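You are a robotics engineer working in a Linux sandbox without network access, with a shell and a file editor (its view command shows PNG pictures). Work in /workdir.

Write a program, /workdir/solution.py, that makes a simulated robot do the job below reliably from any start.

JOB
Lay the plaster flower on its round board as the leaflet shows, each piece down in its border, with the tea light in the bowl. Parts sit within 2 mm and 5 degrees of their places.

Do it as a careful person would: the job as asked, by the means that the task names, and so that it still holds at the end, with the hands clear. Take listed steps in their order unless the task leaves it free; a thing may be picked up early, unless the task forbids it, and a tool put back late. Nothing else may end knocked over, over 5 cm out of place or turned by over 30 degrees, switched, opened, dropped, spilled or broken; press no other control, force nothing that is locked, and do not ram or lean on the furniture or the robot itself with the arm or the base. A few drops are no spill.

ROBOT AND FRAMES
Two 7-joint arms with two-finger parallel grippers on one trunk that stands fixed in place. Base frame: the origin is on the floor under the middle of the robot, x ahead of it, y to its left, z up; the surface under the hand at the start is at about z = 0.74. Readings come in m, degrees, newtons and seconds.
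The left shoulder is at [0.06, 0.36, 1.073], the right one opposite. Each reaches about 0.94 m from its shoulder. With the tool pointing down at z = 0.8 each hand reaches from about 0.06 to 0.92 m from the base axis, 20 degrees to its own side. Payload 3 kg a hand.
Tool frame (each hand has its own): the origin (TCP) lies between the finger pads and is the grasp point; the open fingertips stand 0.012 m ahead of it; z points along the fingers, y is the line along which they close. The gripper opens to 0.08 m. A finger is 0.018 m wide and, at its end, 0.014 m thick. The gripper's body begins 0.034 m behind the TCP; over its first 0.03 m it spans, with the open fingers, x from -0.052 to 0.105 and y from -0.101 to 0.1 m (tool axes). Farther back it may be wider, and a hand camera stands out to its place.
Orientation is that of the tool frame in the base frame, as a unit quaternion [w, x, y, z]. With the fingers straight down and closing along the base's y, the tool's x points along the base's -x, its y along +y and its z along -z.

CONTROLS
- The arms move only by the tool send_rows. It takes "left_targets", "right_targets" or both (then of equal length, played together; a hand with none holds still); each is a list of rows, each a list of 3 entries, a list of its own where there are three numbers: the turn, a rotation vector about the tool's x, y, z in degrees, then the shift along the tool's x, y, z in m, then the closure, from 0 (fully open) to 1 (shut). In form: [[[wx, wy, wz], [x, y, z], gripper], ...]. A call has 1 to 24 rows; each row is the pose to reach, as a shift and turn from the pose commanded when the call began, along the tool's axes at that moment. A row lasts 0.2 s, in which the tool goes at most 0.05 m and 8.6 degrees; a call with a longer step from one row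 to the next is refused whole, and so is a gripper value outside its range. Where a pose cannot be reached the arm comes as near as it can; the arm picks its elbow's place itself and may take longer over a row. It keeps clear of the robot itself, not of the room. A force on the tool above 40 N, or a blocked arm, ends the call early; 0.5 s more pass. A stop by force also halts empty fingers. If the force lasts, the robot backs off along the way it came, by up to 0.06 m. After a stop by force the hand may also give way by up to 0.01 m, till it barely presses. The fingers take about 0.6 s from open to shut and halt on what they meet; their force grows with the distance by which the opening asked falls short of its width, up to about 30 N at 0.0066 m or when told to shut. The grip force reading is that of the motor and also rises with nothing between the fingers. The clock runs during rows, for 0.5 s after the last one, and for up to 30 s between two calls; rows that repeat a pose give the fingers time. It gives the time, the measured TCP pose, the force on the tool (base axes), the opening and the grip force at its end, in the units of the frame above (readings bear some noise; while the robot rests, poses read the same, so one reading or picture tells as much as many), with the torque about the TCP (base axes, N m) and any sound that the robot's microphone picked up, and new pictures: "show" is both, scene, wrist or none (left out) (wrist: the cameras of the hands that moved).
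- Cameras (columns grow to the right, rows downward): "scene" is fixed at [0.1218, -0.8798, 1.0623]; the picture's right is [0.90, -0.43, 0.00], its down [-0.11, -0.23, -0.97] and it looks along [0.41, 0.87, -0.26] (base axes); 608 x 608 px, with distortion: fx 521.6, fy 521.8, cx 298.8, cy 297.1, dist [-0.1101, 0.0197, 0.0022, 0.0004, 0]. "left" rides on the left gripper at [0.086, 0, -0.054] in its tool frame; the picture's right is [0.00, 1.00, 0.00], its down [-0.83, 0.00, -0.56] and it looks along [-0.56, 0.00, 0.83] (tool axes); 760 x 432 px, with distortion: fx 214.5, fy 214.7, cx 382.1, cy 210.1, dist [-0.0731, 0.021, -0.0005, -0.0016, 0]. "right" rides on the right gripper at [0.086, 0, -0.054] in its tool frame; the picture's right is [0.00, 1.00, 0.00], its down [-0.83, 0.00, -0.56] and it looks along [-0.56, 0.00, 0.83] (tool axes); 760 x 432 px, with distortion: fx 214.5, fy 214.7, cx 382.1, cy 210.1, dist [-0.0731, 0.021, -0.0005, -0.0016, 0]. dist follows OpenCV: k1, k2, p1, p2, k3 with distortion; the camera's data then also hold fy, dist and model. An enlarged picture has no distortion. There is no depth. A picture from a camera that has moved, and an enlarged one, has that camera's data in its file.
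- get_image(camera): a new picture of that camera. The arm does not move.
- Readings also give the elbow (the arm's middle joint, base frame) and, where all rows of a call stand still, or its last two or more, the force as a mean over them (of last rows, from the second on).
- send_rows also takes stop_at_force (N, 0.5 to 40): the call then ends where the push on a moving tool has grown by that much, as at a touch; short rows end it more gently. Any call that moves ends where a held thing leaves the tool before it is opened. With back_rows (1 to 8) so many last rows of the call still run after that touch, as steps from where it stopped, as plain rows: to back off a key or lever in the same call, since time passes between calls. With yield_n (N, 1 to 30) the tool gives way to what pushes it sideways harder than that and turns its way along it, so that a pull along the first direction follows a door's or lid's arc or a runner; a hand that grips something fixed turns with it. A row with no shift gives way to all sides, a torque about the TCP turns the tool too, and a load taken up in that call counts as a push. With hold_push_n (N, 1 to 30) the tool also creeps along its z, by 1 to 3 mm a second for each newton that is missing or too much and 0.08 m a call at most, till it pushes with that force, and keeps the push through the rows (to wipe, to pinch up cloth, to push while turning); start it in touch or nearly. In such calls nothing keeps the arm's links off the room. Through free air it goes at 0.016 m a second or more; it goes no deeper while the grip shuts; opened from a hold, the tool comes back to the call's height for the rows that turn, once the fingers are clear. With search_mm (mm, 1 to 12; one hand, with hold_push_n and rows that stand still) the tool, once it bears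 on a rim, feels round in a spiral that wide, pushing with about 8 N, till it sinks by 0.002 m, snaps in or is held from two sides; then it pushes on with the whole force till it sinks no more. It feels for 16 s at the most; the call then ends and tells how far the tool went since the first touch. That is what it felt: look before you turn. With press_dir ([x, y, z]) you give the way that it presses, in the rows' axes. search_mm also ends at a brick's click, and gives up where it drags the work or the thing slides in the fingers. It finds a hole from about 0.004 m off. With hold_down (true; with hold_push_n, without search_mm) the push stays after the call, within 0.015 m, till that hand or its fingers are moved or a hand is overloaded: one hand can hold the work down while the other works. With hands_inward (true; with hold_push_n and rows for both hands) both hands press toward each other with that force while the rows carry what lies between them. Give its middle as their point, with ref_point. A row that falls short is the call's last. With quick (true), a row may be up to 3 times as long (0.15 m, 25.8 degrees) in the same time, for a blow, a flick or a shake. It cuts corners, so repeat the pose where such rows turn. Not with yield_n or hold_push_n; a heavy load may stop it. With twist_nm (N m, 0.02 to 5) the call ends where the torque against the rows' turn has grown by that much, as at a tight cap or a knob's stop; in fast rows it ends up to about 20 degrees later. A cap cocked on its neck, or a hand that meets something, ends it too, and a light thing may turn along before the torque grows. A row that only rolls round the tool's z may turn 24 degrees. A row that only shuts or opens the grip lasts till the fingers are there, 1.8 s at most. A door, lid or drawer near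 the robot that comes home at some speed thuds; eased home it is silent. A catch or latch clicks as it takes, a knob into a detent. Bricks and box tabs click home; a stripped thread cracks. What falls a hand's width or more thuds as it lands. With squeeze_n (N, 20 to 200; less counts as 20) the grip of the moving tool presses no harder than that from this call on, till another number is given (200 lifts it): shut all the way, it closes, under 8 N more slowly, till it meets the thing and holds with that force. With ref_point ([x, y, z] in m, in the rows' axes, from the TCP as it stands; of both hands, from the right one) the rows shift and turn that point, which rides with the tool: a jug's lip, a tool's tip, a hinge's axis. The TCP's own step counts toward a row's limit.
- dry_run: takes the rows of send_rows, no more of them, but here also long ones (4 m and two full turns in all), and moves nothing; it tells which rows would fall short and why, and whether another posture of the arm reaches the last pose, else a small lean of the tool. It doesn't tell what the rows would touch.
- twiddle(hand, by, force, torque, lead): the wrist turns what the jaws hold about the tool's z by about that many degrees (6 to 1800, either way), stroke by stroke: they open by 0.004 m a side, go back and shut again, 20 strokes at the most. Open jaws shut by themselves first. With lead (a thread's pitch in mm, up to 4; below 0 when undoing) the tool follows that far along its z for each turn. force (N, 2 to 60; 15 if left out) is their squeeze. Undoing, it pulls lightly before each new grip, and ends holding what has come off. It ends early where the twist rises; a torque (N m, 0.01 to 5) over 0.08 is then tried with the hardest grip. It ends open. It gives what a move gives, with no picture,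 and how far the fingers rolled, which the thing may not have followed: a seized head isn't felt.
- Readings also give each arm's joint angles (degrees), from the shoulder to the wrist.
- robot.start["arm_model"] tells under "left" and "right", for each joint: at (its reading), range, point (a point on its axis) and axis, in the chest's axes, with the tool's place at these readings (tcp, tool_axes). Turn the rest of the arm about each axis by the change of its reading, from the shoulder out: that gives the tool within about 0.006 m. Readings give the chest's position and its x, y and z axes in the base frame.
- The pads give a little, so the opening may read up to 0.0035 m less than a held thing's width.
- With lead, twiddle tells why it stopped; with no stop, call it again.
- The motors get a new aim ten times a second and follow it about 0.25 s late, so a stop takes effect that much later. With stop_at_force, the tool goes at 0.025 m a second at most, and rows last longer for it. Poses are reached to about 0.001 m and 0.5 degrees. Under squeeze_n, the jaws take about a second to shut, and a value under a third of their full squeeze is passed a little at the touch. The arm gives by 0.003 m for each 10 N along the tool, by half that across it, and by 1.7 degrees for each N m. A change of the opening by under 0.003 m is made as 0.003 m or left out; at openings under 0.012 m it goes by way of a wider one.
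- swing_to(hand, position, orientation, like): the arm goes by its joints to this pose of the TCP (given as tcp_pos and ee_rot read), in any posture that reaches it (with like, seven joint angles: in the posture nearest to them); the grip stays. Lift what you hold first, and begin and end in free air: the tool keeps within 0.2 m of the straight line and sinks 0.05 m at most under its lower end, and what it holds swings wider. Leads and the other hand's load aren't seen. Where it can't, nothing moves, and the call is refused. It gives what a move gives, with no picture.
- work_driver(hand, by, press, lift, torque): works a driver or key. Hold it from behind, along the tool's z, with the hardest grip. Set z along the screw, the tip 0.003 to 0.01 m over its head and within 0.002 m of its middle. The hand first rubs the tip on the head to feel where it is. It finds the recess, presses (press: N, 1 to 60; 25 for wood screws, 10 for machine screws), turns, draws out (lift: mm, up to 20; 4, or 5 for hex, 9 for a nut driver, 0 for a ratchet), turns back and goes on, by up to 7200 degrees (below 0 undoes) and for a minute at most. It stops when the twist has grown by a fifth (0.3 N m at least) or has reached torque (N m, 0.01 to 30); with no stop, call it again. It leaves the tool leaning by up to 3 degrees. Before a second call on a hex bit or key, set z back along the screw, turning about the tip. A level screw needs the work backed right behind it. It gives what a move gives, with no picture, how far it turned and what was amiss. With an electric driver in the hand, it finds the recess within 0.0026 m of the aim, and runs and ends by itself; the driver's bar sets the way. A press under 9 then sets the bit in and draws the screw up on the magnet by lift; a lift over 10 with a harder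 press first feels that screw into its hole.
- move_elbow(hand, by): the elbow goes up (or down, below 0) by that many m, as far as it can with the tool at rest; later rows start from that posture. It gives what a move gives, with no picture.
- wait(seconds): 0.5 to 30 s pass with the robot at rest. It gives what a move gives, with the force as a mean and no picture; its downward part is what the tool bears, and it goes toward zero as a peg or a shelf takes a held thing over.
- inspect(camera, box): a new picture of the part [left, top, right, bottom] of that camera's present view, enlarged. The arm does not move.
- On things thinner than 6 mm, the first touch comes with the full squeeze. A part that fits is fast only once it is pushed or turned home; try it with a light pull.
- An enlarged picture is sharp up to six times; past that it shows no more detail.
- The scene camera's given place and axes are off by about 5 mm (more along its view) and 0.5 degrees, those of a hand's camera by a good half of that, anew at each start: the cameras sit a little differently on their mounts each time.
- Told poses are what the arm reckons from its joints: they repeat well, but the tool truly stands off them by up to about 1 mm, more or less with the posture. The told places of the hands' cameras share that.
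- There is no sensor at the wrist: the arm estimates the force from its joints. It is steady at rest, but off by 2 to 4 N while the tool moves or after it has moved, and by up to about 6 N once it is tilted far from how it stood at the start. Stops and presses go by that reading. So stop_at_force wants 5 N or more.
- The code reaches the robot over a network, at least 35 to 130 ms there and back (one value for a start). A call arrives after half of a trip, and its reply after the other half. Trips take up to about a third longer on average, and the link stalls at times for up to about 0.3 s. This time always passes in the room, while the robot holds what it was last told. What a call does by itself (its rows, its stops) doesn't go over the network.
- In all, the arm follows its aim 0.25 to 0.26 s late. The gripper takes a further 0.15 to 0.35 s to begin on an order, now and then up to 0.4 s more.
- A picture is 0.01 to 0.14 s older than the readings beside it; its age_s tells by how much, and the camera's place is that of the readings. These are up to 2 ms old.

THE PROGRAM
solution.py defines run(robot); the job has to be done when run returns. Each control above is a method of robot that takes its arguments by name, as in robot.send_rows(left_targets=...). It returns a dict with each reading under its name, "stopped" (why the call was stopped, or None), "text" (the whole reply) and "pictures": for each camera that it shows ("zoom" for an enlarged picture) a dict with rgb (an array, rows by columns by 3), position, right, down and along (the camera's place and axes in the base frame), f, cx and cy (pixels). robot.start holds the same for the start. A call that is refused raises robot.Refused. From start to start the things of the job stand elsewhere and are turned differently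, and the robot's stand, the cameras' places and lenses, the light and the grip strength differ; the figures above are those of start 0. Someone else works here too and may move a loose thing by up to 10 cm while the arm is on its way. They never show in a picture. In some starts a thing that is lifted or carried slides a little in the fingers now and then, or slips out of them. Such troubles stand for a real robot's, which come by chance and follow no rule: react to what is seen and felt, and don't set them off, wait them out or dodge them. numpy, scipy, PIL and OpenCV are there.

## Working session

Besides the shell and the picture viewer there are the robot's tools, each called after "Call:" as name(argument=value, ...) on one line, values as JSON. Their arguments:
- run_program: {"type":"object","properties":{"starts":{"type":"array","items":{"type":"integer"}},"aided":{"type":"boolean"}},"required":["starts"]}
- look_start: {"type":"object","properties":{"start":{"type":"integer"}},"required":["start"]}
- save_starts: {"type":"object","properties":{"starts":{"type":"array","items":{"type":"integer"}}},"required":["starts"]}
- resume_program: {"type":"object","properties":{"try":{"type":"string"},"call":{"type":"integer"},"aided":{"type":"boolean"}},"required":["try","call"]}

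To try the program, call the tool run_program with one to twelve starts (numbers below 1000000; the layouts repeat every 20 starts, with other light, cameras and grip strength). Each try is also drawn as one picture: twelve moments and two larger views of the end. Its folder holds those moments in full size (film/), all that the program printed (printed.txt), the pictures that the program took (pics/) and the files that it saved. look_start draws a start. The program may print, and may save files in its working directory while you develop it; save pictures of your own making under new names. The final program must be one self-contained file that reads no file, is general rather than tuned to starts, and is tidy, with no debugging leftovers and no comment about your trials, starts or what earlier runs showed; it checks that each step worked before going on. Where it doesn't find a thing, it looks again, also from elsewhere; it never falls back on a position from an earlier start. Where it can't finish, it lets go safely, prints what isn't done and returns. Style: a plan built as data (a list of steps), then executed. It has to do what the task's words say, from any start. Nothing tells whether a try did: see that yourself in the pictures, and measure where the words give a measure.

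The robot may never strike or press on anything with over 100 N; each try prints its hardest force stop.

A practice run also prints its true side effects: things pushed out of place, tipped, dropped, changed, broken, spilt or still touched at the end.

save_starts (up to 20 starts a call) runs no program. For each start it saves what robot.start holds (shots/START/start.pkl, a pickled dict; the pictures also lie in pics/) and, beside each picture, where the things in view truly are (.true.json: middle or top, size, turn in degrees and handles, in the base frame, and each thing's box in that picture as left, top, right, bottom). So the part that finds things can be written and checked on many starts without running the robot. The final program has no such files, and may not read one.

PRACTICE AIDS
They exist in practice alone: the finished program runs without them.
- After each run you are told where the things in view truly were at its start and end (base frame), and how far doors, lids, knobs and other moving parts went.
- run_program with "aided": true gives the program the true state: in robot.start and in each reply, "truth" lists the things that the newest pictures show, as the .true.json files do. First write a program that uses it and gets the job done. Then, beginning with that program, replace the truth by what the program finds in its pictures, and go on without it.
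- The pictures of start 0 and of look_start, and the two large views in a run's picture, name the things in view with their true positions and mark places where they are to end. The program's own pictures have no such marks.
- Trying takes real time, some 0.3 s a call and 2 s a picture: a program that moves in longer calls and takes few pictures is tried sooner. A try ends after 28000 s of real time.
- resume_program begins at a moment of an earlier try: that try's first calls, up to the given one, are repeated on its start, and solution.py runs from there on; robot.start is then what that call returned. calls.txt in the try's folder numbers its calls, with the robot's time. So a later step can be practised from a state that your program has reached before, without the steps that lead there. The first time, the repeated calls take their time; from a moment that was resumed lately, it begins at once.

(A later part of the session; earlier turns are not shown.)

```bash
cd /workdir; cat src/b_vision.py
```

```text
# ---------------------------------------------------------------- pictures

def lens_pixels(lens, points):
    """Where points, given in a camera's frame, show in its picture."""
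    depth = np.maximum(points[..., 2], 1e-3)
    x, y = np.clip(points[..., 0] / depth, -9, 9), np.clip(points[..., 1] / depth, -9, 9)
    k1, k2, p1, p2, k3 = lens.get("dist", np.zeros(5))
    r2 = x * x + y * y
    gain = 1 + r2 * (k1 + r2 * (k2 + r2 * k3))
    u = lens["f"] * (x * gain + 2 * p1 * x * y + p2 * (r2 + 2 * x * x))
    v = lens.get("fy", lens["f"]) * (y * gain + p1 * (r2 + 2 * y * y) + 2 * p2 * x * y)
    return np.stack([u + lens["cx"], v + lens["cy"]], axis=-1)


def grid(frame, half_x, half_y, step):
    """Points on a frame's x-y plane, as an image with x along the rows and y down the columns."""
    count_x, count_y = round(half_x / step), round(half_y / step)
    x, y = np.meshgrid(np.arange(-count_x, count_x + 1), np.arange(-count_y, count_y + 1))
    return apply(frame, at_height(np.stack([x, y], axis=-1) * step, 0))


class View:
    """A picture together with its camera's pose."""

    def __init__(self, picture, camera):
        self.lens = picture
        self.rgb = picture["rgb"].astype(np.float32) / 255
        self.camera = camera

    def colours(self, points):
        """The colours at an image-shaped array of points; black where the picture ends."""
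        pixels = lens_pixels(self.lens, apply(inverse(self.camera), points)) - 0.5
        pixels = np.clip(pixels, -9, 9999).astype(np.float32)
        return cv2.remap(self.rgb, pixels[..., 0], pixels[..., 1], cv2.INTER_LINEAR)

    def rays(self, points):
        """The sight lines to points, as unit vectors in the camera's frame."""
        local = apply(inverse(self.camera), points)
        return local / np.linalg.norm(local, axis=-1, keepdims=True)

    def distance(self, frame):
        return np.linalg.norm(frame[:3, 3] - self.camera[:3, 3])

    def slid(self, piece, shape, by):
        """A piece's pose, moved along the sight line to its top until it has risen by so much."""
        sight = apply(piece, np.array([0, 0, shape.height])) - self.camera[:3, 3]
        return pose(*sight * by / sight[2]) @ piece


def hit_plane(camera, rays, frame):
    """Where a camera's sight lines meet a frame's x-y plane, in that frame."""
    relative = inverse(frame) @ camera
    directions = rays @ relative[:3, :3].T
    return relative[:2, 3] - directions[:, :2] * (relative[2, 3] / directions[:, 2:])


def coloured(rgb, kind):
    """The mask of all that has the colour of a kind."""
    hue, saturation, value = cv2.split(cv2.cvtColor(rgb, cv2.COLOR_RGB2HSV))
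    lit = value > 0.03
    usual = np.median(value[lit]) if lit.any() else 1.0
    if kind.hues is None:
        return (saturation < kind.saturation) & (value > min(1.55 * usual, 0.9))
    floor = 1.25 * usual if kind.hues[0] > 300 or kind.hues[0] < 60 else 0.4 * usual
    return ((hue > kind.hues[0]) & (hue < kind.hues[1]) & (saturation > kind.saturation)
            & (value > min(floor, 0.5)))


# ---------------------------------------------------------------- finding the board

def find_dots(view, board, dots, radius, reach):
    """The dots of one size that show whole near where they should, and the sight lines to them."""
    offsets = grid(pose(), reach, reach, radius / 6).reshape(-1, 3)
    spread = np.linalg.norm(offsets, axis=1)
    offsets, spread = offsets[spread <= reach], spread[spread <= reach]
    rim = spread > 0.88 * reach
    middles = dots.copy()
    for _ in range(4):
        rgb = view.colours(apply(board, middles[:, None] + offsets))
        ground = np.median(rgb[:, rim], axis=1)
        contrast = np.linalg.norm(rgb - ground[:, None], axis=2)
        peak = np.percentile(contrast, 100 - 25 * (radius / reach) ** 2, axis=1)
        weight = np.clip((contrast / (peak[:, None] + 1e-6) - 0.5) * 3 + 0.5, 0, 1)
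        shift = weight @ offsets / (weight.sum(1)[:, None] + 1e-6)
        middles += shift
    size = np.sqrt(weight.mean(1)) * reach / radius
    inertia = np.sqrt(2 * weight @ spread ** 2 / (weight.sum(1) + 1e-6)) / radius
    good = ((peak > 0.15) & (abs(size - 1.03) < 0.25) & (inertia < 1.15 * size)
            & (weight[:, rim].max(1) < 0.3) & (np.linalg.norm(shift, axis=1) < 0.1 * radius)
            & (ground[:, 0] > ground[:, 1]) & (rgb.max(2).min(1) > 0.01))
    return dots[good], view.rays(apply(board, middles[good]))


def ray_misfit(camera, board, dots, rays):
    local = apply(inverse(camera) @ board, dots)
    return (local / np.linalg.norm(local, axis=1, keepdims=True) - rays).ravel()


def fit_board(view, guess):
    """The board's pose as this view has it, its dots and their sight lines; None if it's not there."""
    board = guess
    for _ in range(2):
        found = [find_dots(view, board, WHITE_DOTS, WHITE_DOT_RADIUS, 0.0045),
                 find_dots(view, board, COLOUR_DOTS, COLOUR_DOT_RADIUS, 0.0092)]
        dots, rays = (np.concatenate(part) for part in zip(*found))
        if len(dots) < 8:
            return None

        def moved(x):
            return guess @ twist(x[:3] / 1000, x[3:])

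        def misfit(x):
            prior = x / [10, 10, 3, 0.4, 0.4, 5]
            return np.r_[ray_misfit(view.camera, moved(x), dots, rays) / 0.0005, prior]

        board = moved(least_squares(misfit, np.zeros(6), loss="cauchy").x)
    close = np.linalg.norm(ray_misfit(view.camera, board, dots, rays).reshape(-1, 3), axis=1) < 0.002
    if close.sum() < max(8, 0.7 * len(dots)) or np.ptp(dots[close], axis=0).max() < 0.1:
        return None
    return board, dots[close], rays[close]


def spot_board(view, around, reach):
    """The middle of the dark red disc, roughly; None if there is none."""
    step = 0.004
    points = grid(around, reach, reach, step)
    rgb = view.colours(points)
    red = (rgb[..., 0] > 1.1 * rgb[..., 2]) & (rgb[..., 0] > 1.15 * rgb[..., 1])
    blue = rgb[..., 2] > 1.03 * rgb[..., 0]
    radii = np.linalg.norm(grid(pose(), 0.18, 0.18, step), axis=-1)
    face, surround = radii < BOARD_RADIUS, (radii > BOARD_RADIUS + 0.008) & (radii < 0.18)
    share = [cv2.filter2D(mask.astype(np.float32), -1, area / area.sum(),
                          borderType=cv2.BORDER_CONSTANT)
             for mask, area in ((red, face), (blue, face), (blue, surround))]
    score = share[0] - share[1] + share[2]
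    best = np.unravel_index(score.argmax(), score.shape)
    return pose(*points[best]) if share[0][best] > 0.4 and score[best] > 0.8 else None


def search_board(view, rough):
    """Like fit_board, but from a rough middle, with nothing known of the board's turn."""
    step = 0.0008
    points = grid(rough, 0.18, 0.18, step)
    white = cv2.morphologyEx(view.colours(points).min(2), cv2.MORPH_TOPHAT, disc(0.004 / step))
    white = cv2.GaussianBlur(np.clip(white, 0, 0.3), (0, 0), 0.001 / step)
    centre, radius = white.shape[0] // 2, round(0.148 / step)
    best = (-1.0,)
    for phase in np.arange(0, 7.5, 0.5):
        comb = np.zeros((2 * radius + 1,) * 2, np.float32)
        for x, y, _ in np.round(apply(pose(yaw=phase), WHITE_DOTS) / step).astype(int):
            comb[radius + y, radius + x] = 1
        _, score, _, (x, y) = cv2.minMaxLoc(cv2.matchTemplate(white, comb, cv2.TM_CCORR))
        best = max(best, (score, phase, (x + radius - centre) * step, (y + radius - centre) * step))
    _, phase, x, y = best
    middle = apply(rough, np.array([x, y, 0]))
    masks = {kind: coloured(view.colours(points), kind) for kind in {p.kind for p in DOTTED}}

    def colour_match(board):
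        """How well the dots, or the pieces that lie on them, have the colours of the plan."""
        total = 0
        for place in DOTTED:
            shape, seat = place.kind.shape, board @ place.seat
            shares = []
            for probe in (at_height(circle(0.004, 8), 0), at_height(0.85 * shape.outline, shape.height)):
                spots = hit_plane(view.camera, view.rays(apply(seat, probe)), rough) / step
                x, y = np.clip(np.round(spots).astype(int) + centre, 0, 2 * centre).T
                shares.append(masks[place.kind][y, x].mean())
            total += sum(shares)
        return total

    turns = [pose(*middle, yaw_of(rough) + phase + turn) for turn in np.arange(0, 120, 7.5)]
    guess = max(turns, key=colour_match)
    return fit_board(view, guess) if colour_match(guess) > 5 else None


def find_leaflet(views, board):
    """The middle of the leaflet's lower edge, with x pointing behind it; None if it isn't seen.

    That edge is the only one of its length that all views put at the same spot on the table.
    """
    step = 0.003
    on_edge = abs(np.arange(-85, 86) * step) < LEAFLET_WIDTH / 2
    weights = np.where(on_edge, 1, -1)[:, None] / on_edge.sum()
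    best = (0.3, None)
    for yaw in range(-40, 41):
        points = grid(pose(*board[:2, 3], TABLE_Z, yaw) @ pose(x=0.27), 0.18, 0.6, step)
        edges, seen = 0, 0
        for view in views:
            red = view.colours(points)[..., 0]
            before, behind = np.roll(red, 1, axis=1), np.roll(red, -1, axis=1)
            shows = (np.roll(red, 2, axis=1) > 0.02) & (np.roll(red, -2, axis=1) > 0.02)
            edges = edges + shows * np.clip((behind / (before + 1e-3) - 1.08) / 0.3, 0, 1)
            seen = seen + shows
        agreed = (edges / np.maximum(seen, 1)) ** 2
        score = cv2.filter2D(agreed, -1, weights, borderType=cv2.BORDER_CONSTANT)[:, 3:-3]
        row, column = np.unravel_index(score.argmax(), score.shape)
        if score[row, column] > best[0]:
            best = (score[row, column], pose(*points[row, column + 3], yaw))
    return best[1]


# ---------------------------------------------------------------- finding pieces

def spot_pieces(view, kind, known):
    """The rough poses of patches that have a kind's colour and size, bar pieces at known poses."""
    step, shape = 0.0015, kind.shape
    plane = pose(0.55, 0, TABLE_Z + 0.8 * shape.height)
    points = grid(plane, 0.5, 0.85, step)
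    mask = coloured(view.colours(points), kind).astype(np.uint8)
    if kind.hues is not None:
        mask = cv2.morphologyEx(mask, cv2.MORPH_CLOSE, disc(0.003 / step))
        for contour in cv2.findContours(mask, cv2.RETR_LIST, cv2.CHAIN_APPROX_SIMPLE)[0]:
            if cv2.contourArea(contour) * step ** 2 < (0.0016 if kind is LAMP_BOWL else 0.0007):
                cv2.drawContours(mask, [contour], 0, 1, cv2.FILLED)
    corners = np.r_[at_height(shape.outline, 0), at_height(shape.outline, shape.height)]
    for at in known:
        cells = hit_plane(view.camera, view.rays(apply(at, corners)), plane) / step + np.array(mask.shape)[::-1] // 2
        cv2.fillConvexPoly(mask, cv2.convexHull(np.round(cells).astype(np.int32)), 0)
    mask = cv2.morphologyEx(mask, cv2.MORPH_OPEN, disc(0.008 / step))
    area = cv2.contourArea((shape.outline / step).astype(np.float32))
    _, _, sizes, middles = cv2.connectedComponentsWithStats(mask)
    return [pose(*points[round(y), round(x), :2], TABLE_Z)
            for size, (x, y) in zip(sizes[1:, cv2.CC_STAT_AREA], middles[1:]) if 0.3 < size / area < 5]


def spot_tubs(view):
    """The near ends of pink patches too large for a petal: there the plaster tub stands."""
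    step = 0.004
    points = grid(pose(0.7, 0, TABLE_Z), 0.8, 1.1, step)
    mask = cv2.morphologyEx(coloured(view.colours(points), PINK_PETAL).astype(np.uint8),
                            cv2.MORPH_CLOSE, disc(0.012 / step))
    count, labels, sizes, _ = cv2.connectedComponentsWithStats(mask)
    patches = [points[labels == label] for label in range(1, count)
               if sizes[label, cv2.CC_STAT_AREA] * step ** 2 > 0.006]
    return [pose(*patch[np.linalg.norm(patch - view.camera[:3, 3], axis=1).argmin()])
            for patch in patches]


def mark_samples(shape):
    """Points along a shape's mark, with its normal and its width at each."""
    ends = np.roll(shape.mark, -1, axis=0)
    widths = np.broadcast_to(shape.mark_width, len(ends))
    samples = []
    for start, end, normal, width in zip(shape.mark, ends, edge_normals(shape.mark), widths):
        count = int(np.linalg.norm(end - start) / 0.0011)
        for share in (np.arange(count) + 1) / (count + 1):
            samples.append([*(start + share * (end - start)), *normal, width])
    samples = np.array(samples)
    return samples[:, :2], samples[:, 2:4], samples[:, 4]


def match_mark(view, kind, top, reach):
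    """The pose in the plane of top, within reach of it, at which the kind's mark shows best."""
    step, shape = 0.0005, kind.shape
    rgb = view.colours(grid(top, reach + 0.032, reach + 0.032, step))
    signal = rgb @ np.float32(kind.contrast)
    if kind.hues is not None:
        near = cv2.dilate(coloured(rgb, kind).astype(np.uint8), disc(0.0025 / step))
        signal = np.minimum(cv2.morphologyEx(signal, cv2.MORPH_TOPHAT, disc(0.0022 / step)), 0.3) * near
    signal = cv2.GaussianBlur(signal, (0, 0), 0.0005 / step)
    points, normals, widths = mark_samples(shape)
    flank = normals * (widths[:, None] / 2 + 0.002)
    taps = [(points, 1), (points + flank, -0.5), (points - flank, -0.5)]
    if kind.hues is None:
        taps = [(points - flank, 1), (points + flank, -1)]
    radius = round(0.032 / step)
    best = (-np.inf,)
    for yaw in range(0, shape.period or 1, 6):
        comb = np.zeros((2 * radius + 1,) * 2, np.float32)
        for spots, weight in taps:
            x, y = (np.round(spots @ pose(yaw=yaw)[:2, :2].T / step).astype(int) + radius).T
            np.add.at(comb, (y, x), weight)
        scores = cv2.matchTemplate(signal, comb, cv2.TM_CCORR)
        _, score, _, spot = cv2.minMaxLoc(scores)
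        best = max(best, (score, yaw, *((np.array(spot) - len(scores) // 2) * step)))
    _, yaw, x, y = best
    return top @ pose(x, y, 0, wrap(yaw, shape.period or 360))


def trace_line(signal, widths, across, blur, reach):
    """Where a bright line lies in each profile, and how strong its weaker edge is."""
    step = across[1] - across[0]
    slope = gaussian_filter1d(signal, blur / step, axis=1, order=1) * blur / step
    rows, middles = np.arange(len(signal)), np.flatnonzero(abs(across) <= reach)
    half = np.round(widths / 2 / step).astype(int)
    fall = np.maximum(-slope[rows[:, None], middles + half[:, None]], 0)
    rise = np.maximum(slope[rows[:, None], middles - half[:, None]], 0)
    best = (fall * rise).argmax(1)
    edges = [edge_middle(-side * slope, middles[best] + side * half, across, 2 * blur) for side in (1, -1)]
    return np.mean(edges, axis=0), np.minimum(fall, rise)[rows, best]


def trace_rim(rgb, widths, across, blur, reach):
    """Where the outer edge of a shiny rim lies in each profile of colours, and how strong it is."""
    step = across[1] - across[0]
    slope = gaussian_filter1d(rgb, blur / step, axis=1, order=1) * blur / step
    fall = np.sqrt((np.minimum(slope, 0) ** 2).mean(2))
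    peak = (fall >= np.roll(fall, 1, axis=1)) & (fall >= np.roll(fall, -1, axis=1)) & (abs(across) <= reach)
    outer = fall / (fall + 0.02)
    inner = np.roll(outer, round(widths[0] / step), axis=1)
    best = ((outer + 0.5 * inner) * peak).argmax(1)
    return edge_middle(fall, best, across, 1.5 * blur), 1.6 * fall[np.arange(len(rgb)), best]


def edge_middle(steepness, cells, across, span):
    """The middle of the steep stretch about a given cell of each profile."""
    count = round(span / (across[1] - across[0]))
    window = np.clip(cells[:, None] + np.arange(-count, count + 1), 0, len(across) - 1)
    steep = np.take_along_axis(steepness, window, axis=1)
    weight = np.maximum(steep - 0.5 * steep.max(1, keepdims=True), 1e-9)
    return (weight * across[window]).sum(1) / weight.sum(1)


def trace_mark(view, kind, top, samples, reach):
    """How far outward of each sample the mark shows, and whether it is distinct there."""
    points, normals, widths = samples
    across = np.arange(-reach - 0.003, reach + 0.003, 0.00005)
    rgb = view.colours(apply(top, at_height(points[:, None] + across[:, None] * normals[:, None], 0)))
    blur = 0.6 * view.distance(top) / view.lens["f"]
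    if kind is TEA_LIGHT:
        offsets, strength = trace_rim(rgb, widths, across, max(blur, 0.00012), reach)
    else:
        offsets, strength = trace_line(rgb @ kind.contrast, widths, across, max(blur, 0.0002), reach)
    return offsets, (strength > 0.02) & (rgb.max(2)[:, abs(across) <= reach].min(1) > 0.01)


def fit_piece(view, kind, guess, reach, least, covered):
    """The pose of a piece that lies within reach of a guess; None if none shows.

    Of its mark, less the points that the given test calls covered, the given share has to be seen.
    """
    shape = kind.shape
    start = top = match_mark(view, kind, guess @ pose(z=shape.height), reach)
    samples = mark_samples(shape)
    free = ~covered(apply(top, at_height(samples[0], 0)))
    points, normals, _ = samples = [part[free] for part in samples]
    grain = max(0.00006, 0.3 * view.distance(top) / view.lens["f"])
    x = np.zeros(6)

    def moved(x):
        return start @ twist(x[:3] / 1000, x[3:])

    for search in (0.003, 0.002, 0.001, 0.0007):
        offsets, distinct = trace_mark(view, kind, top, samples, search)
        if distinct.mean() < 0.6 * least:
            return None
        rays = view.rays(apply(top, at_height(points + offsets[:, None] * normals, 0)))

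        def gaps(x):
            return ((hit_plane(view.camera, rays, moved(x)) - points) * normals).sum(1)

        def misfit(x):
            return np.r_[gaps(x)[distinct] / grain, x / [20, 20, 10, 10, 10, 20 if shape.period else 0.1]]

        x = least_squares(misfit, x, loss="cauchy", f_scale=search / 0.0005).x
        top = moved(x)
    if (distinct & (abs(gaps(x)) < 0.0002 + 2 * grain)).mean() < least:
        return None
    return top @ pose(z=-shape.height)
```

```bash
cd /workdir; cat src/c_arm.py
```

```text
# ---------------------------------------------------------------- arms

# A hand's frame is its tool frame turned over: z points up the fingers, x away from the camera.
FLIP = np.diag([-1.0, 1.0, -1.0, 1.0])
FULL_OPENING = 0.08
FINGERTIP = 0.012
WRIST_RISE, WRIST_OFFSET = 0.207, 0.088
SHORTEST_STRETCH, LONGEST_STRETCH = 0.228, 0.708
HAND_BULK = np.r_[
    box_points((-0.052, 0, 0.052), (-0.101, -0.05, 0, 0.05, 0.101), (0.034, 0.12)),
    box_points((-0.105, -0.08), (-0.025, 0.025), (0.034,)),
    box_points((-0.13,), (-0.03, 0.03), (0.06, 0.11)),
    np.concatenate([at_height(circle(0.07, 8), z) for z in (0.15, 0.22, 0.3)]),
]
PICTURE_CLEAR_ROWS = 0.62   # the share of a hand camera's picture above the fingers


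def fingertips(opening):
    sides = [side * (opening / 2 + depth) for side in (-1, 1) for depth in (0, 0.007, 0.014)]
    return box_points((-0.009, 0, 0.009), sides, (-FINGERTIP,))


def camera_pose(picture):
    axes = np.c_[picture["right"], picture["down"], picture["along"]]
    result = pose(*picture["position"])
    result[:3, :3] = Rotation.from_matrix(axes).as_matrix()
    return result


class Arm:
    """One arm with its gripper and its camera."""

    def __init__(self, robot, name):
        self.robot, self.name = robot, name
        self.side = 1 if name == "left" else -1
        self.shoulder = (np.array(robot.start["chest position"])
                         + robot.start["arm_model"][name]["point"][1])
        self.closure = 0.0
        self.note(robot.start)
        self.lens = robot.start["pictures"][name]
        self.mount = inverse(self.hand) @ camera_pose(self.lens)
        self.rest = pose(0.38, 0.52 * self.side, 1.04) @ twist(turn=(0, 15, 0))

    def note(self, reply):
        w, x, y, z = reply[self.name + "_ee_rot"]
        tool = pose(*reply[self.name + "_tcp_pos"])
        tool[:3, :3] = Rotation.from_quat([x, y, z, w]).as_matrix()
        self.hand = tool @ FLIP
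        self.opening = reply[self.name + "_opening"]

    def holds(self):
        """Whether something keeps the shut fingers apart."""
        return self.opening > 0.012

    # -- what the arm can do

    def polar(self, hand):
        """Radius and bearing from the shoulder, height, and the wrist's roll off its mid range."""
        x, y = hand[:2, 3] - self.shoulder[:2]
        bearing = np.degrees(np.arctan2(y, x))
        roll = wrap(yaw_of(hand) - bearing + 45 * self.side)
        return np.array([np.hypot(x, y), bearing, hand[2, 3], roll])

    def yaw_for(self, spot, roll):
        """The yaw of a hand that is over a spot with its wrist rolled so."""
        return self.polar(spot)[1] + roll - 45 * self.side

    def stretch(self, hand):
        """The distance from the shoulder to the wrist."""
        span = apply(hand, np.array([0, 0, WRIST_RISE])) - self.shoulder
        along = span @ hand[:3, 2]
        return np.hypot(along, np.sqrt(span @ span - along ** 2) - WRIST_OFFSET)

    def strain(self, hand, slack=0.0):
        """The cost of having the hand at a pose and just over it; infinite beyond the arm's limits."""
        stretch, roll = self.stretch(hand), self.polar(hand)[3]
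        if stretch > LONGEST_STRETCH + slack or abs(roll) > 152 + 1000 * slack:
            return np.inf
        return (3000 * max(0, stretch - 0.68) ** 2 + 0.04 * max(0, abs(roll) - 115)
                + 150 * max(0, SHORTEST_STRETCH - self.stretch(raised(hand, 0.045)))
                + 6 * max(0, -self.side * hand[1, 3] - 0.1))

    def between(self, start, goal, shares):
        """Poses on the way from one to another, round the shoulder and within the wrist's range."""
        first, last = self.polar(start), self.polar(goal)
        leans = [turn_of(pose(yaw=-yaw_of(hand)) @ hand) for hand in (start, goal)]
        poses = []
        for share in shares:
            radius, bearing, z, roll = first + share * (last - first)
            x, y = self.shoulder[:2] + circle(radius, 1, bearing)[0]
            lean = twist(turn=leans[0] + share * (leans[1] - leans[0]))
            poses.append(pose(x, y, z, roll + bearing - 45 * self.side) @ lean)
        return poses

    def rows(self, poses):
        rows, before = [], np.zeros(3)
        for hand in poses:
            change = FLIP @ inverse(self.hand) @ hand @ FLIP
            turn = turn_of(change)
            if np.linalg.norm(turn - before) > 180:
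                turn *= 1 - 360 / np.linalg.norm(turn)
            rows.append([turn.tolist(), change[:3, 3].tolist(), self.closure])
            before = turn
        return rows

    def can_follow(self, goals):
        """Whether the robot's own dry run gets through these poses."""
        poses = []
        for start, goal in zip([self.hand] + goals, goals):
            count = 3 if apart(start, goal) > 0.01 or abs(yaw_of(inverse(start) @ goal)) > 5 else 1
            poses += self.between(start, goal, np.arange(1, count + 1) / count)
        try:
            reply = self.robot.dry_run(**{self.name + "_targets": self.rows(poses)})
        except self.robot.Refused:
            return False
        return f"{self.name} hand would fall short" not in reply

    # -- moving

    def send(self, poses, **options):
        try:
            reply = self.robot.send_rows(**{self.name + "_targets": self.rows(poses)}, **options)
        except self.robot.Refused as refusal:
            raise Trouble(f"the {self.name} arm refused a move: {refusal}") from refusal
        self.note(reply)
        return reply["stopped"]

    def way(self, start, goal, pace):
        """Poses a row apart that ease from one pose to another."""
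        probe = self.between(start, goal, np.linspace(0, 1, 9))
        steps = [inverse(one) @ other for one, other in zip(probe, probe[1:])]
        rows = 8 * max(max(np.linalg.norm(step[:3, 3]) / pace, np.linalg.norm(turn_of(step)) / 7.5)
                       for step in steps)
        speeds = np.r_[0.3, 0.7, np.ones(max(0, int(np.ceil(rows - 2)))), 0.7, 0.3]
        return self.between(start, goal, np.cumsum(speeds) / speeds.sum())

    def move(self, *goals, pace=0.04):
        """Goes through poses in free air and comes to rest at the last."""
        poses = [hand for start, goal in zip((self.hand,) + goals, goals)
                 for hand in self.way(start, goal, pace)]
        poses += poses[-1:] * 2
        for first in range(0, len(poses), 22):
            stopped = self.send(poses[first:first + 22])
            if stopped:
                raise Trouble(f"the {self.name} arm was stopped: {stopped}")
        miss = inverse(goals[-1]) @ self.hand
        if np.linalg.norm(miss[:3, 3]) > 0.005 or np.linalg.norm(turn_of(miss)) > 3:
            raise Trouble(f"the {self.name} arm fell short")

    def lower(self, goal, pace):
        """Feels its way to a pose just below; returns the height that is left where it touched."""
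        count = int(np.ceil(np.linalg.norm(goal[:3, 3] - self.hand[:3, 3]) / pace))
        count = min(max(count, 1), 22)
        self.send(self.between(self.hand, goal, np.arange(1, count + 1) / count) + [goal],
                  stop_at_force=7)
        return self.hand[2, 3] - goal[2, 3]

    def open_to(self, opening):
        self.closure = float(np.clip(1 - opening / FULL_OPENING, 0, 1))
        self.send([self.hand] * 3)

    def shut_on(self, shape):
        self.closure = 1.0
        self.send([self.hand] * 3, squeeze_n=shape.squeeze)

    # -- looking

    def look(self):
        """The camera's whole view, without the part that the gripper takes up."""
        picture = dict(self.robot.get_image(camera=self.name)["pictures"][self.name])
        picture["rgb"] = picture["rgb"][:int(PICTURE_CLEAR_ROWS * len(picture["rgb"]))]
        return View(picture, self.hand @ self.mount)

    def look_at(self, middle, radius):
        """An enlarged view of a level disc, or of as much of it as the camera has before it."""
        camera = self.hand @ self.mount
        height, width = self.lens["rgb"].shape[:2]
        rim = apply(middle, at_height(circle(radius, 48), 0))
        pixels = lens_pixels(self.lens, apply(inverse(camera), rim))
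        limit = [width, 0.8 * height]
        low, high = np.clip(pixels.min(0), 0, limit), np.clip(pixels.max(0), 0, limit)
        centre = (low + high) / 2
        half = np.maximum((high - low) / 2, [width / 12, height / 12])
        box = np.r_[np.maximum(centre - half, 0), np.minimum(centre + half, [width, height])]
        reply = self.robot.inspect(camera=self.name, box=[int(round(edge)) for edge in box])
        return View(reply["pictures"]["zoom"], camera)

    def look_for(self, kind, guess, reach, least=0.7):
        """The pose of a piece near a guess, or None, and the view in which it was sought."""
        view = self.look_at(guess @ pose(z=kind.shape.height), reach + 0.028)
        return fit_piece(view, kind, guess, reach, least, self.at_pads), view

    def at_pads(self, points):
        """Which points lie where the finger pads hide them."""
        x, y, z = abs(apply(inverse(self.hand), points)).T
        return (x < 0.009) & (abs(y - self.opening / 2) < 0.002) & (z < FINGERTIP)

    def calibrate(self, sightings, board):
        """Corrects the camera's mount by views of the board from several sides.

        Returns the board's pose, or None if the views don't agree.
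        """
        def unpack(x):
            return (self.mount @ twist(x[:3] / 1000, x[3:6]),
                    levelled(board @ pose(x[6] / 1000, x[7] / 1000, 0, x[8]), BOARD_Z))

        def misfits(x):
            mount, plate = unpack(x)
            return np.concatenate([ray_misfit(hand @ mount, plate, dots, rays)
                                   for hand, dots, rays in sightings])

        x = least_squares(lambda x: np.r_[misfits(x) / 0.003, x[:6] / [3, 3, 3, 0.4, 0.4, 0.4]],
                          np.zeros(9)).x
        if np.sqrt(np.mean(misfits(x) ** 2)) > 0.004:
            return None
        self.mount, board = unpack(x)
        return board
```

```bash
cd /workdir; head -c 28000 src/d_job.py
```

```text
# ---------------------------------------------------------------- the job

CARRY_Z = 0.785         # the underside of a carried piece passes over all that lies on the board
FINGER_GAP = 0.006      # between an open finger and its piece
ENTRY_GAP = 0.004       # between a piece and its border at the last look
TRIES_PER_PIECE = 6


@dataclass(eq=False)
class Piece:
    kind: Kind
    pose: np.ndarray


@dataclass(eq=False)
class Move:
    """One way to carry a piece: to its place, or else to a spot where it is taken anew."""
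    cost: float
    arm: Arm
    piece: Piece
    grip: np.ndarray        # the hand's pose in the piece's frame
    width: float            # of the piece between the fingers
    target: np.ndarray      # the piece's pose at the end
    place: Place = None


@dataclass
class Step:
    name: str
    action: object
    tries: int
    done: object = None     # the test of its effect; None if one untroubled action is all it takes


def grips(shape, for_seat):
    """Ways to hold a shape, as cost, hand pose and width.

    To go into its seat, a piece is held across its width and by its upper part. Leaning the hand
    gains reach; a lean below zero lowers the camera and so flattens its view.
    """
    if for_seat:
        leans, heights = (0, 8, -8, 15, 22), [shape.tip_height]
    else:
        leans, heights = (0, 10, -10, 20, -20, 30), [shape.height - 0.011, shape.height - 0.006]
    yaws = range(0, 360, 30 if not shape.period else 180 if for_seat else 90)
    for yaw, lean, height in product(yaws, leans, heights):
        endways = bool(shape.period) and yaw % 180 != 0
        length = shape.outline[:, 0]
        x = (length.min() + length.max()) / 2 if endways else shape.widest_at
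        z = height + FINGERTIP * np.cos(np.radians(lean)) + 0.009 * np.sin(np.radians(abs(lean)))
        cost = max(0.12 * lean, -0.2 * lean) + endways + 400 * (height - heights[0])
        grip = pose(x, 0, z, yaw) @ twist((0.004 * np.sin(np.radians(lean)), 0, 0), (0, lean, 0))
        yield cost, grip, np.ptp(shape.outline[:, 0 if endways else 1])


def varied(moves, each):
    """The first few of some moves for each arm and each lean of the hand."""
    taken = Counter()
    for move in moves:
        taken[move.arm, round(tilt_of(move.grip))] += 1
        if taken[move.arm, round(tilt_of(move.grip))] <= each:
            yield move


def hovering(piece, grip):
    """The hand's pose when it holds a piece straight over a pose, at the height for carrying."""
    return raised(piece @ grip, max(CARRY_Z - piece[2, 3], 0.028))


class Job:
    """What is known of the table, and the actions that change it."""

    def __init__(self, robot):
        self.arms = [Arm(robot, "left"), Arm(robot, "right")]
        self.board = None
        self.leaflet = None
        self.tubs = []          # where something tall stands
        self.loose = []
        self.laid = {}          # each filled place, with its piece's pose in the board's frame
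        self.known_table = []   # points that are surely on the table
        self.last_seen = None   # where a piece went missing
        self.holding = None     # the move whose piece is in a hand

    # -- the room that there is

    def lying(self):
        return self.loose + [Piece(place.kind, self.board @ at) for place, at in self.laid.items()]

    def headroom(self, points, but=None, margin=0.001):
        """How far the lowest of some points is over what lies beneath it."""
        floor = np.full(len(points), TABLE_Z)
        over_board = np.linalg.norm(points[:, :2] - self.board[:2, 3], axis=1) < BOARD_RADIUS + margin
        floor[over_board] = BOARD_Z + BORDER_HEIGHT
        middle = points[:, :2].mean(0)
        for piece in self.lying():
            if piece is not but and np.linalg.norm(piece.pose[:2, 3] - middle) < 0.18:
                shape = piece.kind.shape
                top = apply(piece.pose, at_height(shape.outline, shape.height))[:, 2].max()
                over = outside(shape.outline, apply(inverse(levelled(piece.pose, 0)), points)) < margin
                floor[over] = np.maximum(floor[over], top)
        return (points[:, 2] - floor).min()

    def off_leaflet(self, points):
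        x, y, z = np.moveaxis(apply(inverse(self.leaflet), points), -1, 0)
        lean = np.radians(LEAFLET_LEAN)
        return np.maximum.reduce([abs(y) - LEAFLET_WIDTH / 2, z * np.sin(lean) - x * np.cos(lean),
                                  x - LEAFLET_DEPTH, z - LEAFLET_HEIGHT])

    def leeway(self, hand):
        """How far a hand is from the leaflet and the plaster tub."""
        points = apply(hand, HAND_BULK)
        gaps = [np.maximum(np.linalg.norm(points[:, :2] - tub, axis=1) - 0.06,
                           points[:, 2] - TABLE_Z - 0.14).min() for tub in self.tubs]
        if self.leaflet is not None:
            gaps.append(self.off_leaflet(points).min())
        return min(gaps, default=1.0)

    def effort(self, arm, hand, width, piece=None, slack=0.0):
        """The cost of taking or leaving a piece with the hand there; infinite if it can't be."""
        cost = arm.strain(hand, slack)
        if cost == np.inf:
            return cost
        leeway = self.leeway(hand)
        if (leeway < 0.012 - slack
                or self.headroom(apply(hand, HAND_BULK), piece, 0.03) < 0.006 - slack
                or self.headroom(apply(hand, fingertips(width + FINGER_GAP)), piece) < 0.001 - slack / 2):
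            return np.inf
        cramped = self.headroom(apply(hand, fingertips(width + 2 * FINGER_GAP)), piece, 0.002) < 0.001
        return cost + 50 * max(0, 0.04 - leeway) + 2 * cramped

    def route(self, arm, start, goal):
        """Poses to go through, the goal last, that keep off all tall things; None if none do."""
        least = min(0.012, self.leeway(start) - 0.001)
        middle = arm.between(start, goal, [0.5])[0]
        backs = [[]] + [[pose(x=-back) @ middle] for back in (0.05, 0.1)]
        backs += [[pose(x=-back) @ start, pose(x=-back) @ goal] for back in (0.05, 0.1, 0.15)]
        for stops in backs:
            legs = zip([start] + stops, stops + [goal])
            if all(self.leeway(hand) > least for one, other in legs
                   for hand in arm.between(one, other, np.linspace(0, 1, 25))):
                return stops + [goal]
        return None

    def travel(self, arm, goal, pace=0.04):
        stops = self.route(arm, arm.hand, goal)
        if stops is None:
            raise Trouble(f"no free way for the {arm.name} hand")
        arm.move(*stops, pace=pace)

    def rise(self, arm, z=CARRY_Z + 0.02):
        if z - arm.hand[2, 3] > 0.002:
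            arm.move(raised(arm.hand, z - arm.hand[2, 3]), pace=0.015)

    def park(self, arm):
        if np.linalg.norm(arm.hand[:3, 3] - arm.rest[:3, 3]) > 0.01:
            self.rise(arm)
            self.travel(arm, arm.rest)

    def make_room_for(self, arm):
        for other in self.arms:
            if other is not arm:
                self.park(other)

    # -- looking round

    def facing(self, arm, spot, back, z, turn=0):
        """A hand pose that stands back from a spot and has it before the camera."""
        hand = pose(*spot[:2, 3], z, arm.polar(spot)[1] + turn) @ pose(x=-back)
        radius, bearing = arm.polar(hand)[:2]
        hand[:2, 3] += circle(np.clip(radius, 0.33, 0.72) - radius, 1, bearing)[0]
        return hand

    def viewpoints(self, near=None):
        """Moves the free hands from one viewpoint to the next and yields the arm that looks."""
        arms = [arm for arm in self.arms if self.holding is None or arm is not self.holding.arm]
        posts = []
        if near is not None:
            arms.sort(key=lambda arm: arm.polar(near)[0] * 0.5 + apart(arm.hand, near))
            posts.append((arms[0], self.facing(arms[0], near, 0.03, 0.98)))
        for x, y, z, lean in ((0.38, 0.52, 1.04, 15), (0.58, 0.36, 1.06, 0), (0.4, 0.12, 1.04, 15),
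                              (0.68, 0.5, 1.06, 0), (0.55, 0.1, 1.06, 0), (0.5, 0.62, 0.98, 0)):
            posts += [(arm, pose(x, y * arm.side, z) @ twist(turn=(0, lean, 0))) for arm in arms
                      if self.holding is None or y > 0.3]
        for arm, post in posts:
            try:
                if arm.side * post[1, 3] < 0.3:
                    self.make_room_for(arm)
                self.rise(arm)
                self.travel(arm, post)
            except Trouble as trouble:
                print(f"a viewpoint is left out: {trouble}")
                continue
            yield arm

    def sight_board(self, arm):
        """Seeks the board anew from where an arm is; returns what fit_board does."""
        rough = spot_board(arm.look(), pose(0.55, 0, BOARD_Z), 0.6)
        found = None if rough is None else search_board(arm.look_at(rough, 0.165), rough)
        if found and self.board is not None:
            # The pattern repeats every third of a turn: keep the places' names as they were.
            turn = yaw_of(found[0]) - yaw_of(self.board)
            back = pose(yaw=wrap(turn, 120) - turn)
            found = (found[0] @ back, apply(inverse(back), found[1]), found[2])
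        return found

    def find_board(self):
        for arm in self.viewpoints(self.board):
            found = self.sight_board(arm)
            if found:
                self.board = levelled(found[0], BOARD_Z)
                return
        raise Trouble("the board isn't to be seen")

    def see_board(self, arm):
        """The board's pose as an arm's camera has it now, with its dots and their sight lines."""
        found = fit_board(arm.look_at(self.board, 0.152), self.board)
        if not found or apart(found[0], self.board) > 0.004 or abs(yaw_of(inverse(self.board) @ found[0])) > 1.5:
            found = self.sight_board(arm)
        if found:
            self.board = levelled(found[0], BOARD_Z)
        return found

    def calibrate(self, arm):
        self.make_room_for(arm)
        sightings = []
        for turn in (55, -20, -95):
            self.travel(arm, self.facing(arm, self.board, 0.05, 0.91, turn * arm.side))
            found = self.see_board(arm)
            if not found:
                self.find_board()
                raise Trouble("the board isn't where it was")
            sightings.append((arm.hand, *found[1:]))
        board = arm.calibrate(sightings, self.board)
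        if board is None:
            raise Trouble(f"the {arm.name} camera's views of the board disagree")
        self.board = board

    def find_leaflet(self):
        views = []
        for arm in self.viewpoints():
            views.append(arm.look())
            if len(views) >= 4:
                self.leaflet = find_leaflet(views, self.board)
                if self.leaflet is not None:
                    return
        raise Trouble("the leaflet isn't to be seen")

    def missing(self, kind):
        wanted = sum(place.kind is kind for place in PLACES)
        return wanted - sum(piece.kind is kind for piece in self.lying())

    def behind_leaflet(self, view, spot):
        sight = np.linspace(view.camera[:3, 3], spot[:3, 3], 120)
        return self.off_leaflet(sight).min() < 0

    def rested(self, found, shape, view):
        """A measured pose, put flat on the table if it is too low to lie on anything else."""
        height = found[2, 3] - TABLE_Z
        if height > 0.002 + 0.008 * view.distance(found):
            return found
        return levelled(view.slid(found, shape, -height), TABLE_Z)

    def scan(self, arm):
        """Adds the pieces that show from where an arm is and aren't known yet."""
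        view = arm.look()
        self.tubs += [tub[:2, 3] for tub in spot_tubs(view)
                      if not self.behind_leaflet(view, tub) and apart(tub, self.board) > 0.35]
        for kind in filter(self.missing, KINDS):
            known = [piece.pose for piece in self.lying() if piece.kind is kind]
            for spot in sorted(spot_pieces(view, kind, known), key=view.distance):
                if not self.missing(kind) or view.distance(spot) > 0.62 or self.behind_leaflet(view, spot):
                    continue
                found, close_view = arm.look_for(kind, spot, 0.028)
                if found is not None and all(np.linalg.norm(found[:3, 3] - at[:3, 3]) > 0.012 for at in known):
                    known.append(found)
                    self.loose.append(Piece(kind, self.rested(found, kind.shape, close_view)))
                    self.known_table.append(found[:2, 3])

    def find_pieces(self, kinds):
        """Looks round until no piece of these kinds is missing, or there is no viewpoint left."""
        if any(map(self.missing, kinds)):
            for arm in self.viewpoints(self.last_seen):
                self.scan(arm)
                if not any(map(self.missing, kinds)):
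                    break

    # -- choosing a move

    def seat(self, place, board):
        return board @ (self.laid.get(place.within, pose())) @ place.seat

    def moves(self, piece, targets, place=None):
        """All ways to carry a piece to one of some poses, the easiest first."""
        found = []
        for arm, (cost, grip, width) in product(self.arms, grips(piece.kind.shape, place is not None)):
            cost += self.effort(arm, piece.pose @ grip, width, piece)
            if cost == np.inf:
                continue
            start = arm.polar(piece.pose @ grip)[3]
            for target in targets:
                total = (cost + self.effort(arm, target @ grip, width, piece)
                         + abs(arm.polar(target @ grip)[3] - start) / 120 + abs(start) / 400)
                if total < np.inf:
                    found.append(Move(total, arm, piece, grip, width, target, place))
        return sorted(found, key=lambda move: move.cost)

    def direct_moves(self, piece, place):
        seat = self.seat(place, self.board)
        turns = range(0, 360, piece.kind.shape.period or 45)
        return self.moves(piece, [levelled(seat @ pose(yaw=turn), seat[2, 3]) for turn in turns], place)

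    def free_spots(self):
        """Bare spots on the table, those nearest to the front of the board first."""
        table = np.r_[self.known_table, self.board[:2, 3] + circle(BOARD_RADIUS, 12)]
        hull = cv2.convexHull(table.astype(np.float32))[:, 0]
        spots = grid(levelled(self.board, TABLE_Z), 0.42, 0.42, 0.03).reshape(-1, 3)
        free = (outside(hull, spots) < 0.01) & (self.off_leaflet(spots) > 0.1)
        free &= np.linalg.norm(spots[:, :2] - self.board[:2, 3], axis=1) > BOARD_RADIUS + 0.055
        for piece in self.loose:
            free &= np.linalg.norm(spots[:, :2] - piece.pose[:2, 3], axis=1) > 0.08
        front = self.board[:2, 3] - [0.1, 0]
        return sorted(spots[free], key=lambda spot: np.linalg.norm(spot[:2] - front))

    def relay_moves(self, piece, place):
        """Moves to a spot on the table from which the piece can go on to its place."""
        found = []
        yaws = yaw_of(self.seat(place, self.board)) + np.array([0, 60, -60, 120, -120, 180])
        for spot, yaw in product(self.free_spots()[:16:2], yaws):
            target = pose(*spot, yaw)
            moves = list(varied(self.moves(piece, [target]), 1))
            onward = self.direct_moves(Piece(piece.kind, target), place) if moves else []
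            for move in moves if onward else []:
                move.cost += onward[0].cost + 2 * apart(target, piece.pose)
                found.append(move)
            if len(found) >= 60:
                break
        return sorted(found, key=lambda move: move.cost)

    def feasible(self, move):
        arm, grip = move.arm, move.grip
        over_piece, over_target = hovering(move.piece.pose, grip), hovering(move.target, grip)
        there = self.route(arm, arm.hand, over_piece)
        back = self.route(arm, over_piece, over_target)
        if there is None or back is None:
            return False
        self.make_room_for(arm)
        return arm.can_follow(there + [move.piece.pose @ grip, over_piece] + back + [move.target @ grip])

    def choose(self, pieces, places):
        """The next move: pieces and places are paired so that all of them are easy."""
        options = [[self.direct_moves(piece, place) for place in places] for piece in pieces]
        costs = np.array([[moves[0].cost if moves else 20 for moves in row] for row in options])
        pairs = sorted(zip(*linear_sum_assignment(costs)), key=lambda pair: costs[pair])
        for row, column in pairs:
            for move in varied(options[row][column], 3):
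                if self.feasible(move):
                    return move
        for row, column in pairs:
            for move in varied(self.relay_moves(pieces[row], places[column]), 4):
                if self.feasible(move):
                    return move
        for piece in pieces:
            self.forget(piece.pose, 0.01)
        raise Trouble(f"no hand can get at the {pieces[0].kind.name}")

    # -- handling a piece

    def forget(self, spot, reach):
        """Counts the loose pieces about a spot as missing, so that they are sought anew."""
        self.loose = [piece for piece in self.loose if apart(piece.pose, spot) > reach]
        self.last_seen = spot

    def take(self, move):
        arm, piece = move.arm, move.piece
        arm.closure = float(max(0, 1 - (move.width + 2 * FINGER_GAP) / FULL_OPENING))
        self.travel(arm, hovering(piece.pose, move.grip))
        found, view = arm.look_for(piece.kind, piece.pose, 0.012)
        if found is None:
            self.forget(piece.pose, 0.12)
            raise Trouble(f"the {piece.kind.name} isn't where it was")
        change = inverse(piece.pose) @ self.rested(found, piece.kind.shape, view)
        piece.pose = piece.pose @ change
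        if np.linalg.norm(change[:3, 3]) > 0.008 or np.linalg.norm(turn_of(change)) > 8:
            raise Trouble(f"the {piece.kind.name} lies otherwise than it did")
        arm.move(piece.pose @ pose(z=0.016) @ move.grip, pace=0.015)
        if arm.lower(piece.pose @ move.grip, 0.003) > 0.002:
            self.forget(piece.pose, 0.17)
            raise Trouble(f"the fingers met something beside the {piece.kind.name}")
        self.loose.remove(piece)
        self.holding = move
        arm.shut_on(piece.kind.shape)
        if not -0.005 < arm.opening - move.width < 0.003:
            self.release()
            raise Trouble(f"the fingers didn't close on the {piece.kind.name} as they should")
        arm.move(hovering(piece.pose, move.grip), pace=0.012)

    def release(self):
        move, self.holding = self.holding, None
        self.last_seen = move.arm.hand
        move.arm.open_to(max(move.width, move.arm.opening) + 1.5 * FINGER_GAP)

    def see_held(self, higher):
        """Measures how the piece sits in the fingers, taking it to be so much higher than it looks."""
        move, arm = self.holding, self.holding.arm
        found, view = arm.look_for(move.piece.kind, arm.hand @ inverse(move.grip), 0.008)
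        if found is None or not arm.holds():
            raise Trouble(f"the {move.piece.kind.name} doesn't show between the fingers")
        move.grip = inverse(view.slid(found, move.piece.kind.shape, higher)) @ arm.hand

    def insert(self, move):
        """Brings the held piece over its seat, by what the hand's camera sees of both, and down.

        The camera is least sure of the piece's distance, so that is varied after repeated misses.
        """
        arm, shape = move.arm, move.piece.kind.shape
        spin = pose(yaw=yaw_of(inverse(self.seat(move.place, self.board)) @ move.target))
        entry = shape.sinks + ENTRY_GAP
        doubts = [0, 0, 0.0012, -0.0012, 0.0024]
        for _ in range(16):
            found = self.see_board(arm)
            if not found:
                self.rise(arm)
                self.find_board()
                self.make_room_for(arm)
                self.travel(arm, hovering(self.seat(move.place, self.board) @ spin, move.grip), 0.03)
                continue
            self.see_held(doubts[0])
            move.target = self.seat(move.place, found[0]) @ spin
            goal = move.target @ move.grip
            off = inverse(move.target) @ arm.hand @ inverse(move.grip)
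            if self.effort(arm, goal, move.width, slack=0.004) == np.inf or tilt_of(goal) > 28:
                raise Trouble(f"the {move.piece.kind.name} can't go in as it is held")
            if np.linalg.norm(off[:2, 3]) > 0.006 or abs(yaw_of(off)) > 8:
                self.rise(arm)
                self.travel(arm, hovering(move.target, move.grip), 0.03)
            elif off[2, 3] > entry + 0.003 or np.linalg.norm(off[:2, 3]) > 0.001 or abs(yaw_of(off)) > 1.5:
                arm.move(raised(goal, entry), pace=0.008)
            else:
                arm.move(raised(goal, shape.sinks + 0.002), pace=0.008)
                if arm.lower(goal, 0.0012) < 0.002:
                    return
                print(f"the {move.piece.kind.name} met its border; aiming anew")
                arm.move(raised(goal, entry), pace=0.008)
                doubts.pop(0)
                if not doubts:
                    break
        raise Trouble(f"the {move.piece.kind.name} won't go in")

    def set_down(self):
        """Lowers the held piece until it touches, and lets it go."""
        arm = self.holding.arm
        underside = (arm.hand @ inverse(self.holding.grip))[2, 3]
        arm.lower(raised(arm.hand, TABLE_Z - 0.001 - underside), 0.004)
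        self.release()
        self.rise(arm)

    def carry_aside(self):
        """Carries the held piece over the handiest bare spot of the table."""
        move, arm = self.holding, self.holding.arm
        roll = arm.polar(arm.hand)[3]
        upright = levelled(move.grip, max(move.grip[2, 3], FINGERTIP + 0.004))
        options = []
        for spot, share, grip in product(self.free_spots(), (1, 0.5, 0), (move.grip, upright)):
            yaw = arm.yaw_for(pose(*spot), share * roll) - yaw_of(grip)
            hand = pose(*spot, yaw) @ grip
            cost = self.effort(arm, hand, move.width) + 5 * apart(hand, arm.hand) - 0.1 * share
            options.append((cost + 2 * (grip is upright), hovering(pose(*spot, yaw), grip)))
        cost, hand = min(options, key=lambda option: option[0], default=(np.inf, None))
        if cost == np.inf:
            raise Trouble(f"there is no bare spot for the {move.piece.kind.name}")
        self.rise(arm, hand[2, 3])
        self.travel(arm, hand, 0.03)

    def sits(self, arm, place, board):
        """The pose of the piece that shows at a place, or None, and whether it is down in it."""
        shape, seat = place.kind.shape, self.seat(place, board)
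        found, view = arm.look_for(place.kind, seat, 0.006, least=0.6)
        if found is None:
            return None, False
        found = view.slid(found, shape, max(0, seat[2, 3] - found[2, 3]))
        off = inverse(seat) @ found
        turn = abs(wrap(yaw_of(off), shape.period)) if shape.period else 0
        return found, (np.linalg.norm(off[:2, 3]) < 0.0018 and abs(off[2, 3]) < 0.002
                       and tilt_of(off) < 3.5 and turn < 4.5)

    def check(self, arm, place):
        """Looks whether the piece just let go is down in its place, and notes it."""
        sighting = self.see_board(arm)
        if not sighting:
            self.find_board()
            raise Trouble("the board isn't where it was")
        found, seated = self.sits(arm, place, sighting[0])
        if not seated:
            self.rise(arm, CARRY_Z + 0.07)
            raise Trouble(f"the {place.kind.name} isn't down in its place")
        self.laid[place] = levelled(inverse(sighting[0]) @ found, self.seat(place, pose())[2, 3])

    def lay_one(self, places):
        """Makes one move toward filling the open ones among some places."""
        places = [place for place in places if place not in self.laid]
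        kind = places[0].kind
        self.find_pieces([kind])
        pieces = [piece for piece in self.loose if piece.kind is kind]
        if not pieces:
            raise Trouble(f"no {kind.name} is to be seen")
        in_the_way = [piece for piece in pieces if apart(piece.pose, self.board) < BOARD_RADIUS + 0.02]
        move = self.choose(in_the_way or pieces, places)
        self.take(move)
        self.travel(move.arm, hovering(move.target, move.grip), 0.03)
        if move.place is None:
            self.set_down()
            return
        self.insert(move)
        self.release()
        self.rise(move.arm, move.arm.hand[2, 3] + 0.03)
        self.check(move.arm, move.place)

    def review(self):
        """Looks over the whole flower; a place that looks right from no viewpoint is open again."""
        doubtful = list(self.laid)
        for arm in self.viewpoints(self.board):
            sighting = self.see_board(arm)
            if sighting:
                doubtful = [place for place in doubtful if not self.sits(arm, place, sighting[0])[1]]
            if not doubtful:
                return
        for place in doubtful:
            print(f"a {place.kind.name} is out of its place")
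            del self.laid[place]
        self.last_seen = self.board

    def recover(self):
        """Gets both hands empty and up again."""
        if self.holding:
            arm = self.holding.arm
            arm.shut_on(self.holding.piece.kind.shape)
            if arm.holds():
                try:
                    self.carry_aside()
                except Trouble as trouble:
                    print(f"putting it down here: {trouble}")
                self.set_down()
            else:
                self.release()
            self.rise(arm, CARRY_Z + 0.07)
        for arm in self.arms:
            self.rise(arm)

    def withdraw(self):
        for arm in self.arms:
            self.park(arm)

    # -- carrying out the plan

    def steps(self):
        """The whole job as data. The second round of laying mends what the review finds."""
        laying = [Step(name, partial(self.lay_one, places), TRIES_PER_PIECE * len(places) + 4,
                       partial(self.filled, places)) for name, places in PLAN]
        return [
            Step("find the board", self.find_board, 2),
            Step("find the leaflet", self.find_leaflet, 2),
            *[Step(f"calibrate the {arm.name} camera", partial(self.calibrate, arm), 3) for arm in self.arms],
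            Step("find the pieces", partial(self.find_pieces, KINDS), 2),
            *laying,
            Step("look over the flower", self.review, 2),
            *laying,
            Step("take the hands clear", self.withdraw, 3),
        ]

    def filled(self, places):
        return all(place in self.laid for place in places)

    def carry_out(self, step):
        """Repeats a step's action until it has had its effect; returns whether it has."""
        if step.done and step.done():
            return True
        for _ in range(step.tries):
            try:
                self.recover()
                step.action()
            except Trouble as trouble:
                print(f"trying again: {trouble}")
                continue
            if step.done is None or step.done():
                print(f"done: {step.name}")
                return True
        return False


def run(robot):
    job = Job(robot)
    *work, withdrawal = job.steps()
    failed = next((step for step in work if not job.carry_out(step)), None)
    undone = [name for name, places in PLAN if not job.filled(places)]
    if failed and failed.name not in undone:
        undone.insert(0, failed.name)
    if not job.carry_out(withdrawal):
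        undone.append(withdrawal.name)
    print("not done: " + "; ".join(undone) if undone else "the flower is laid")
```

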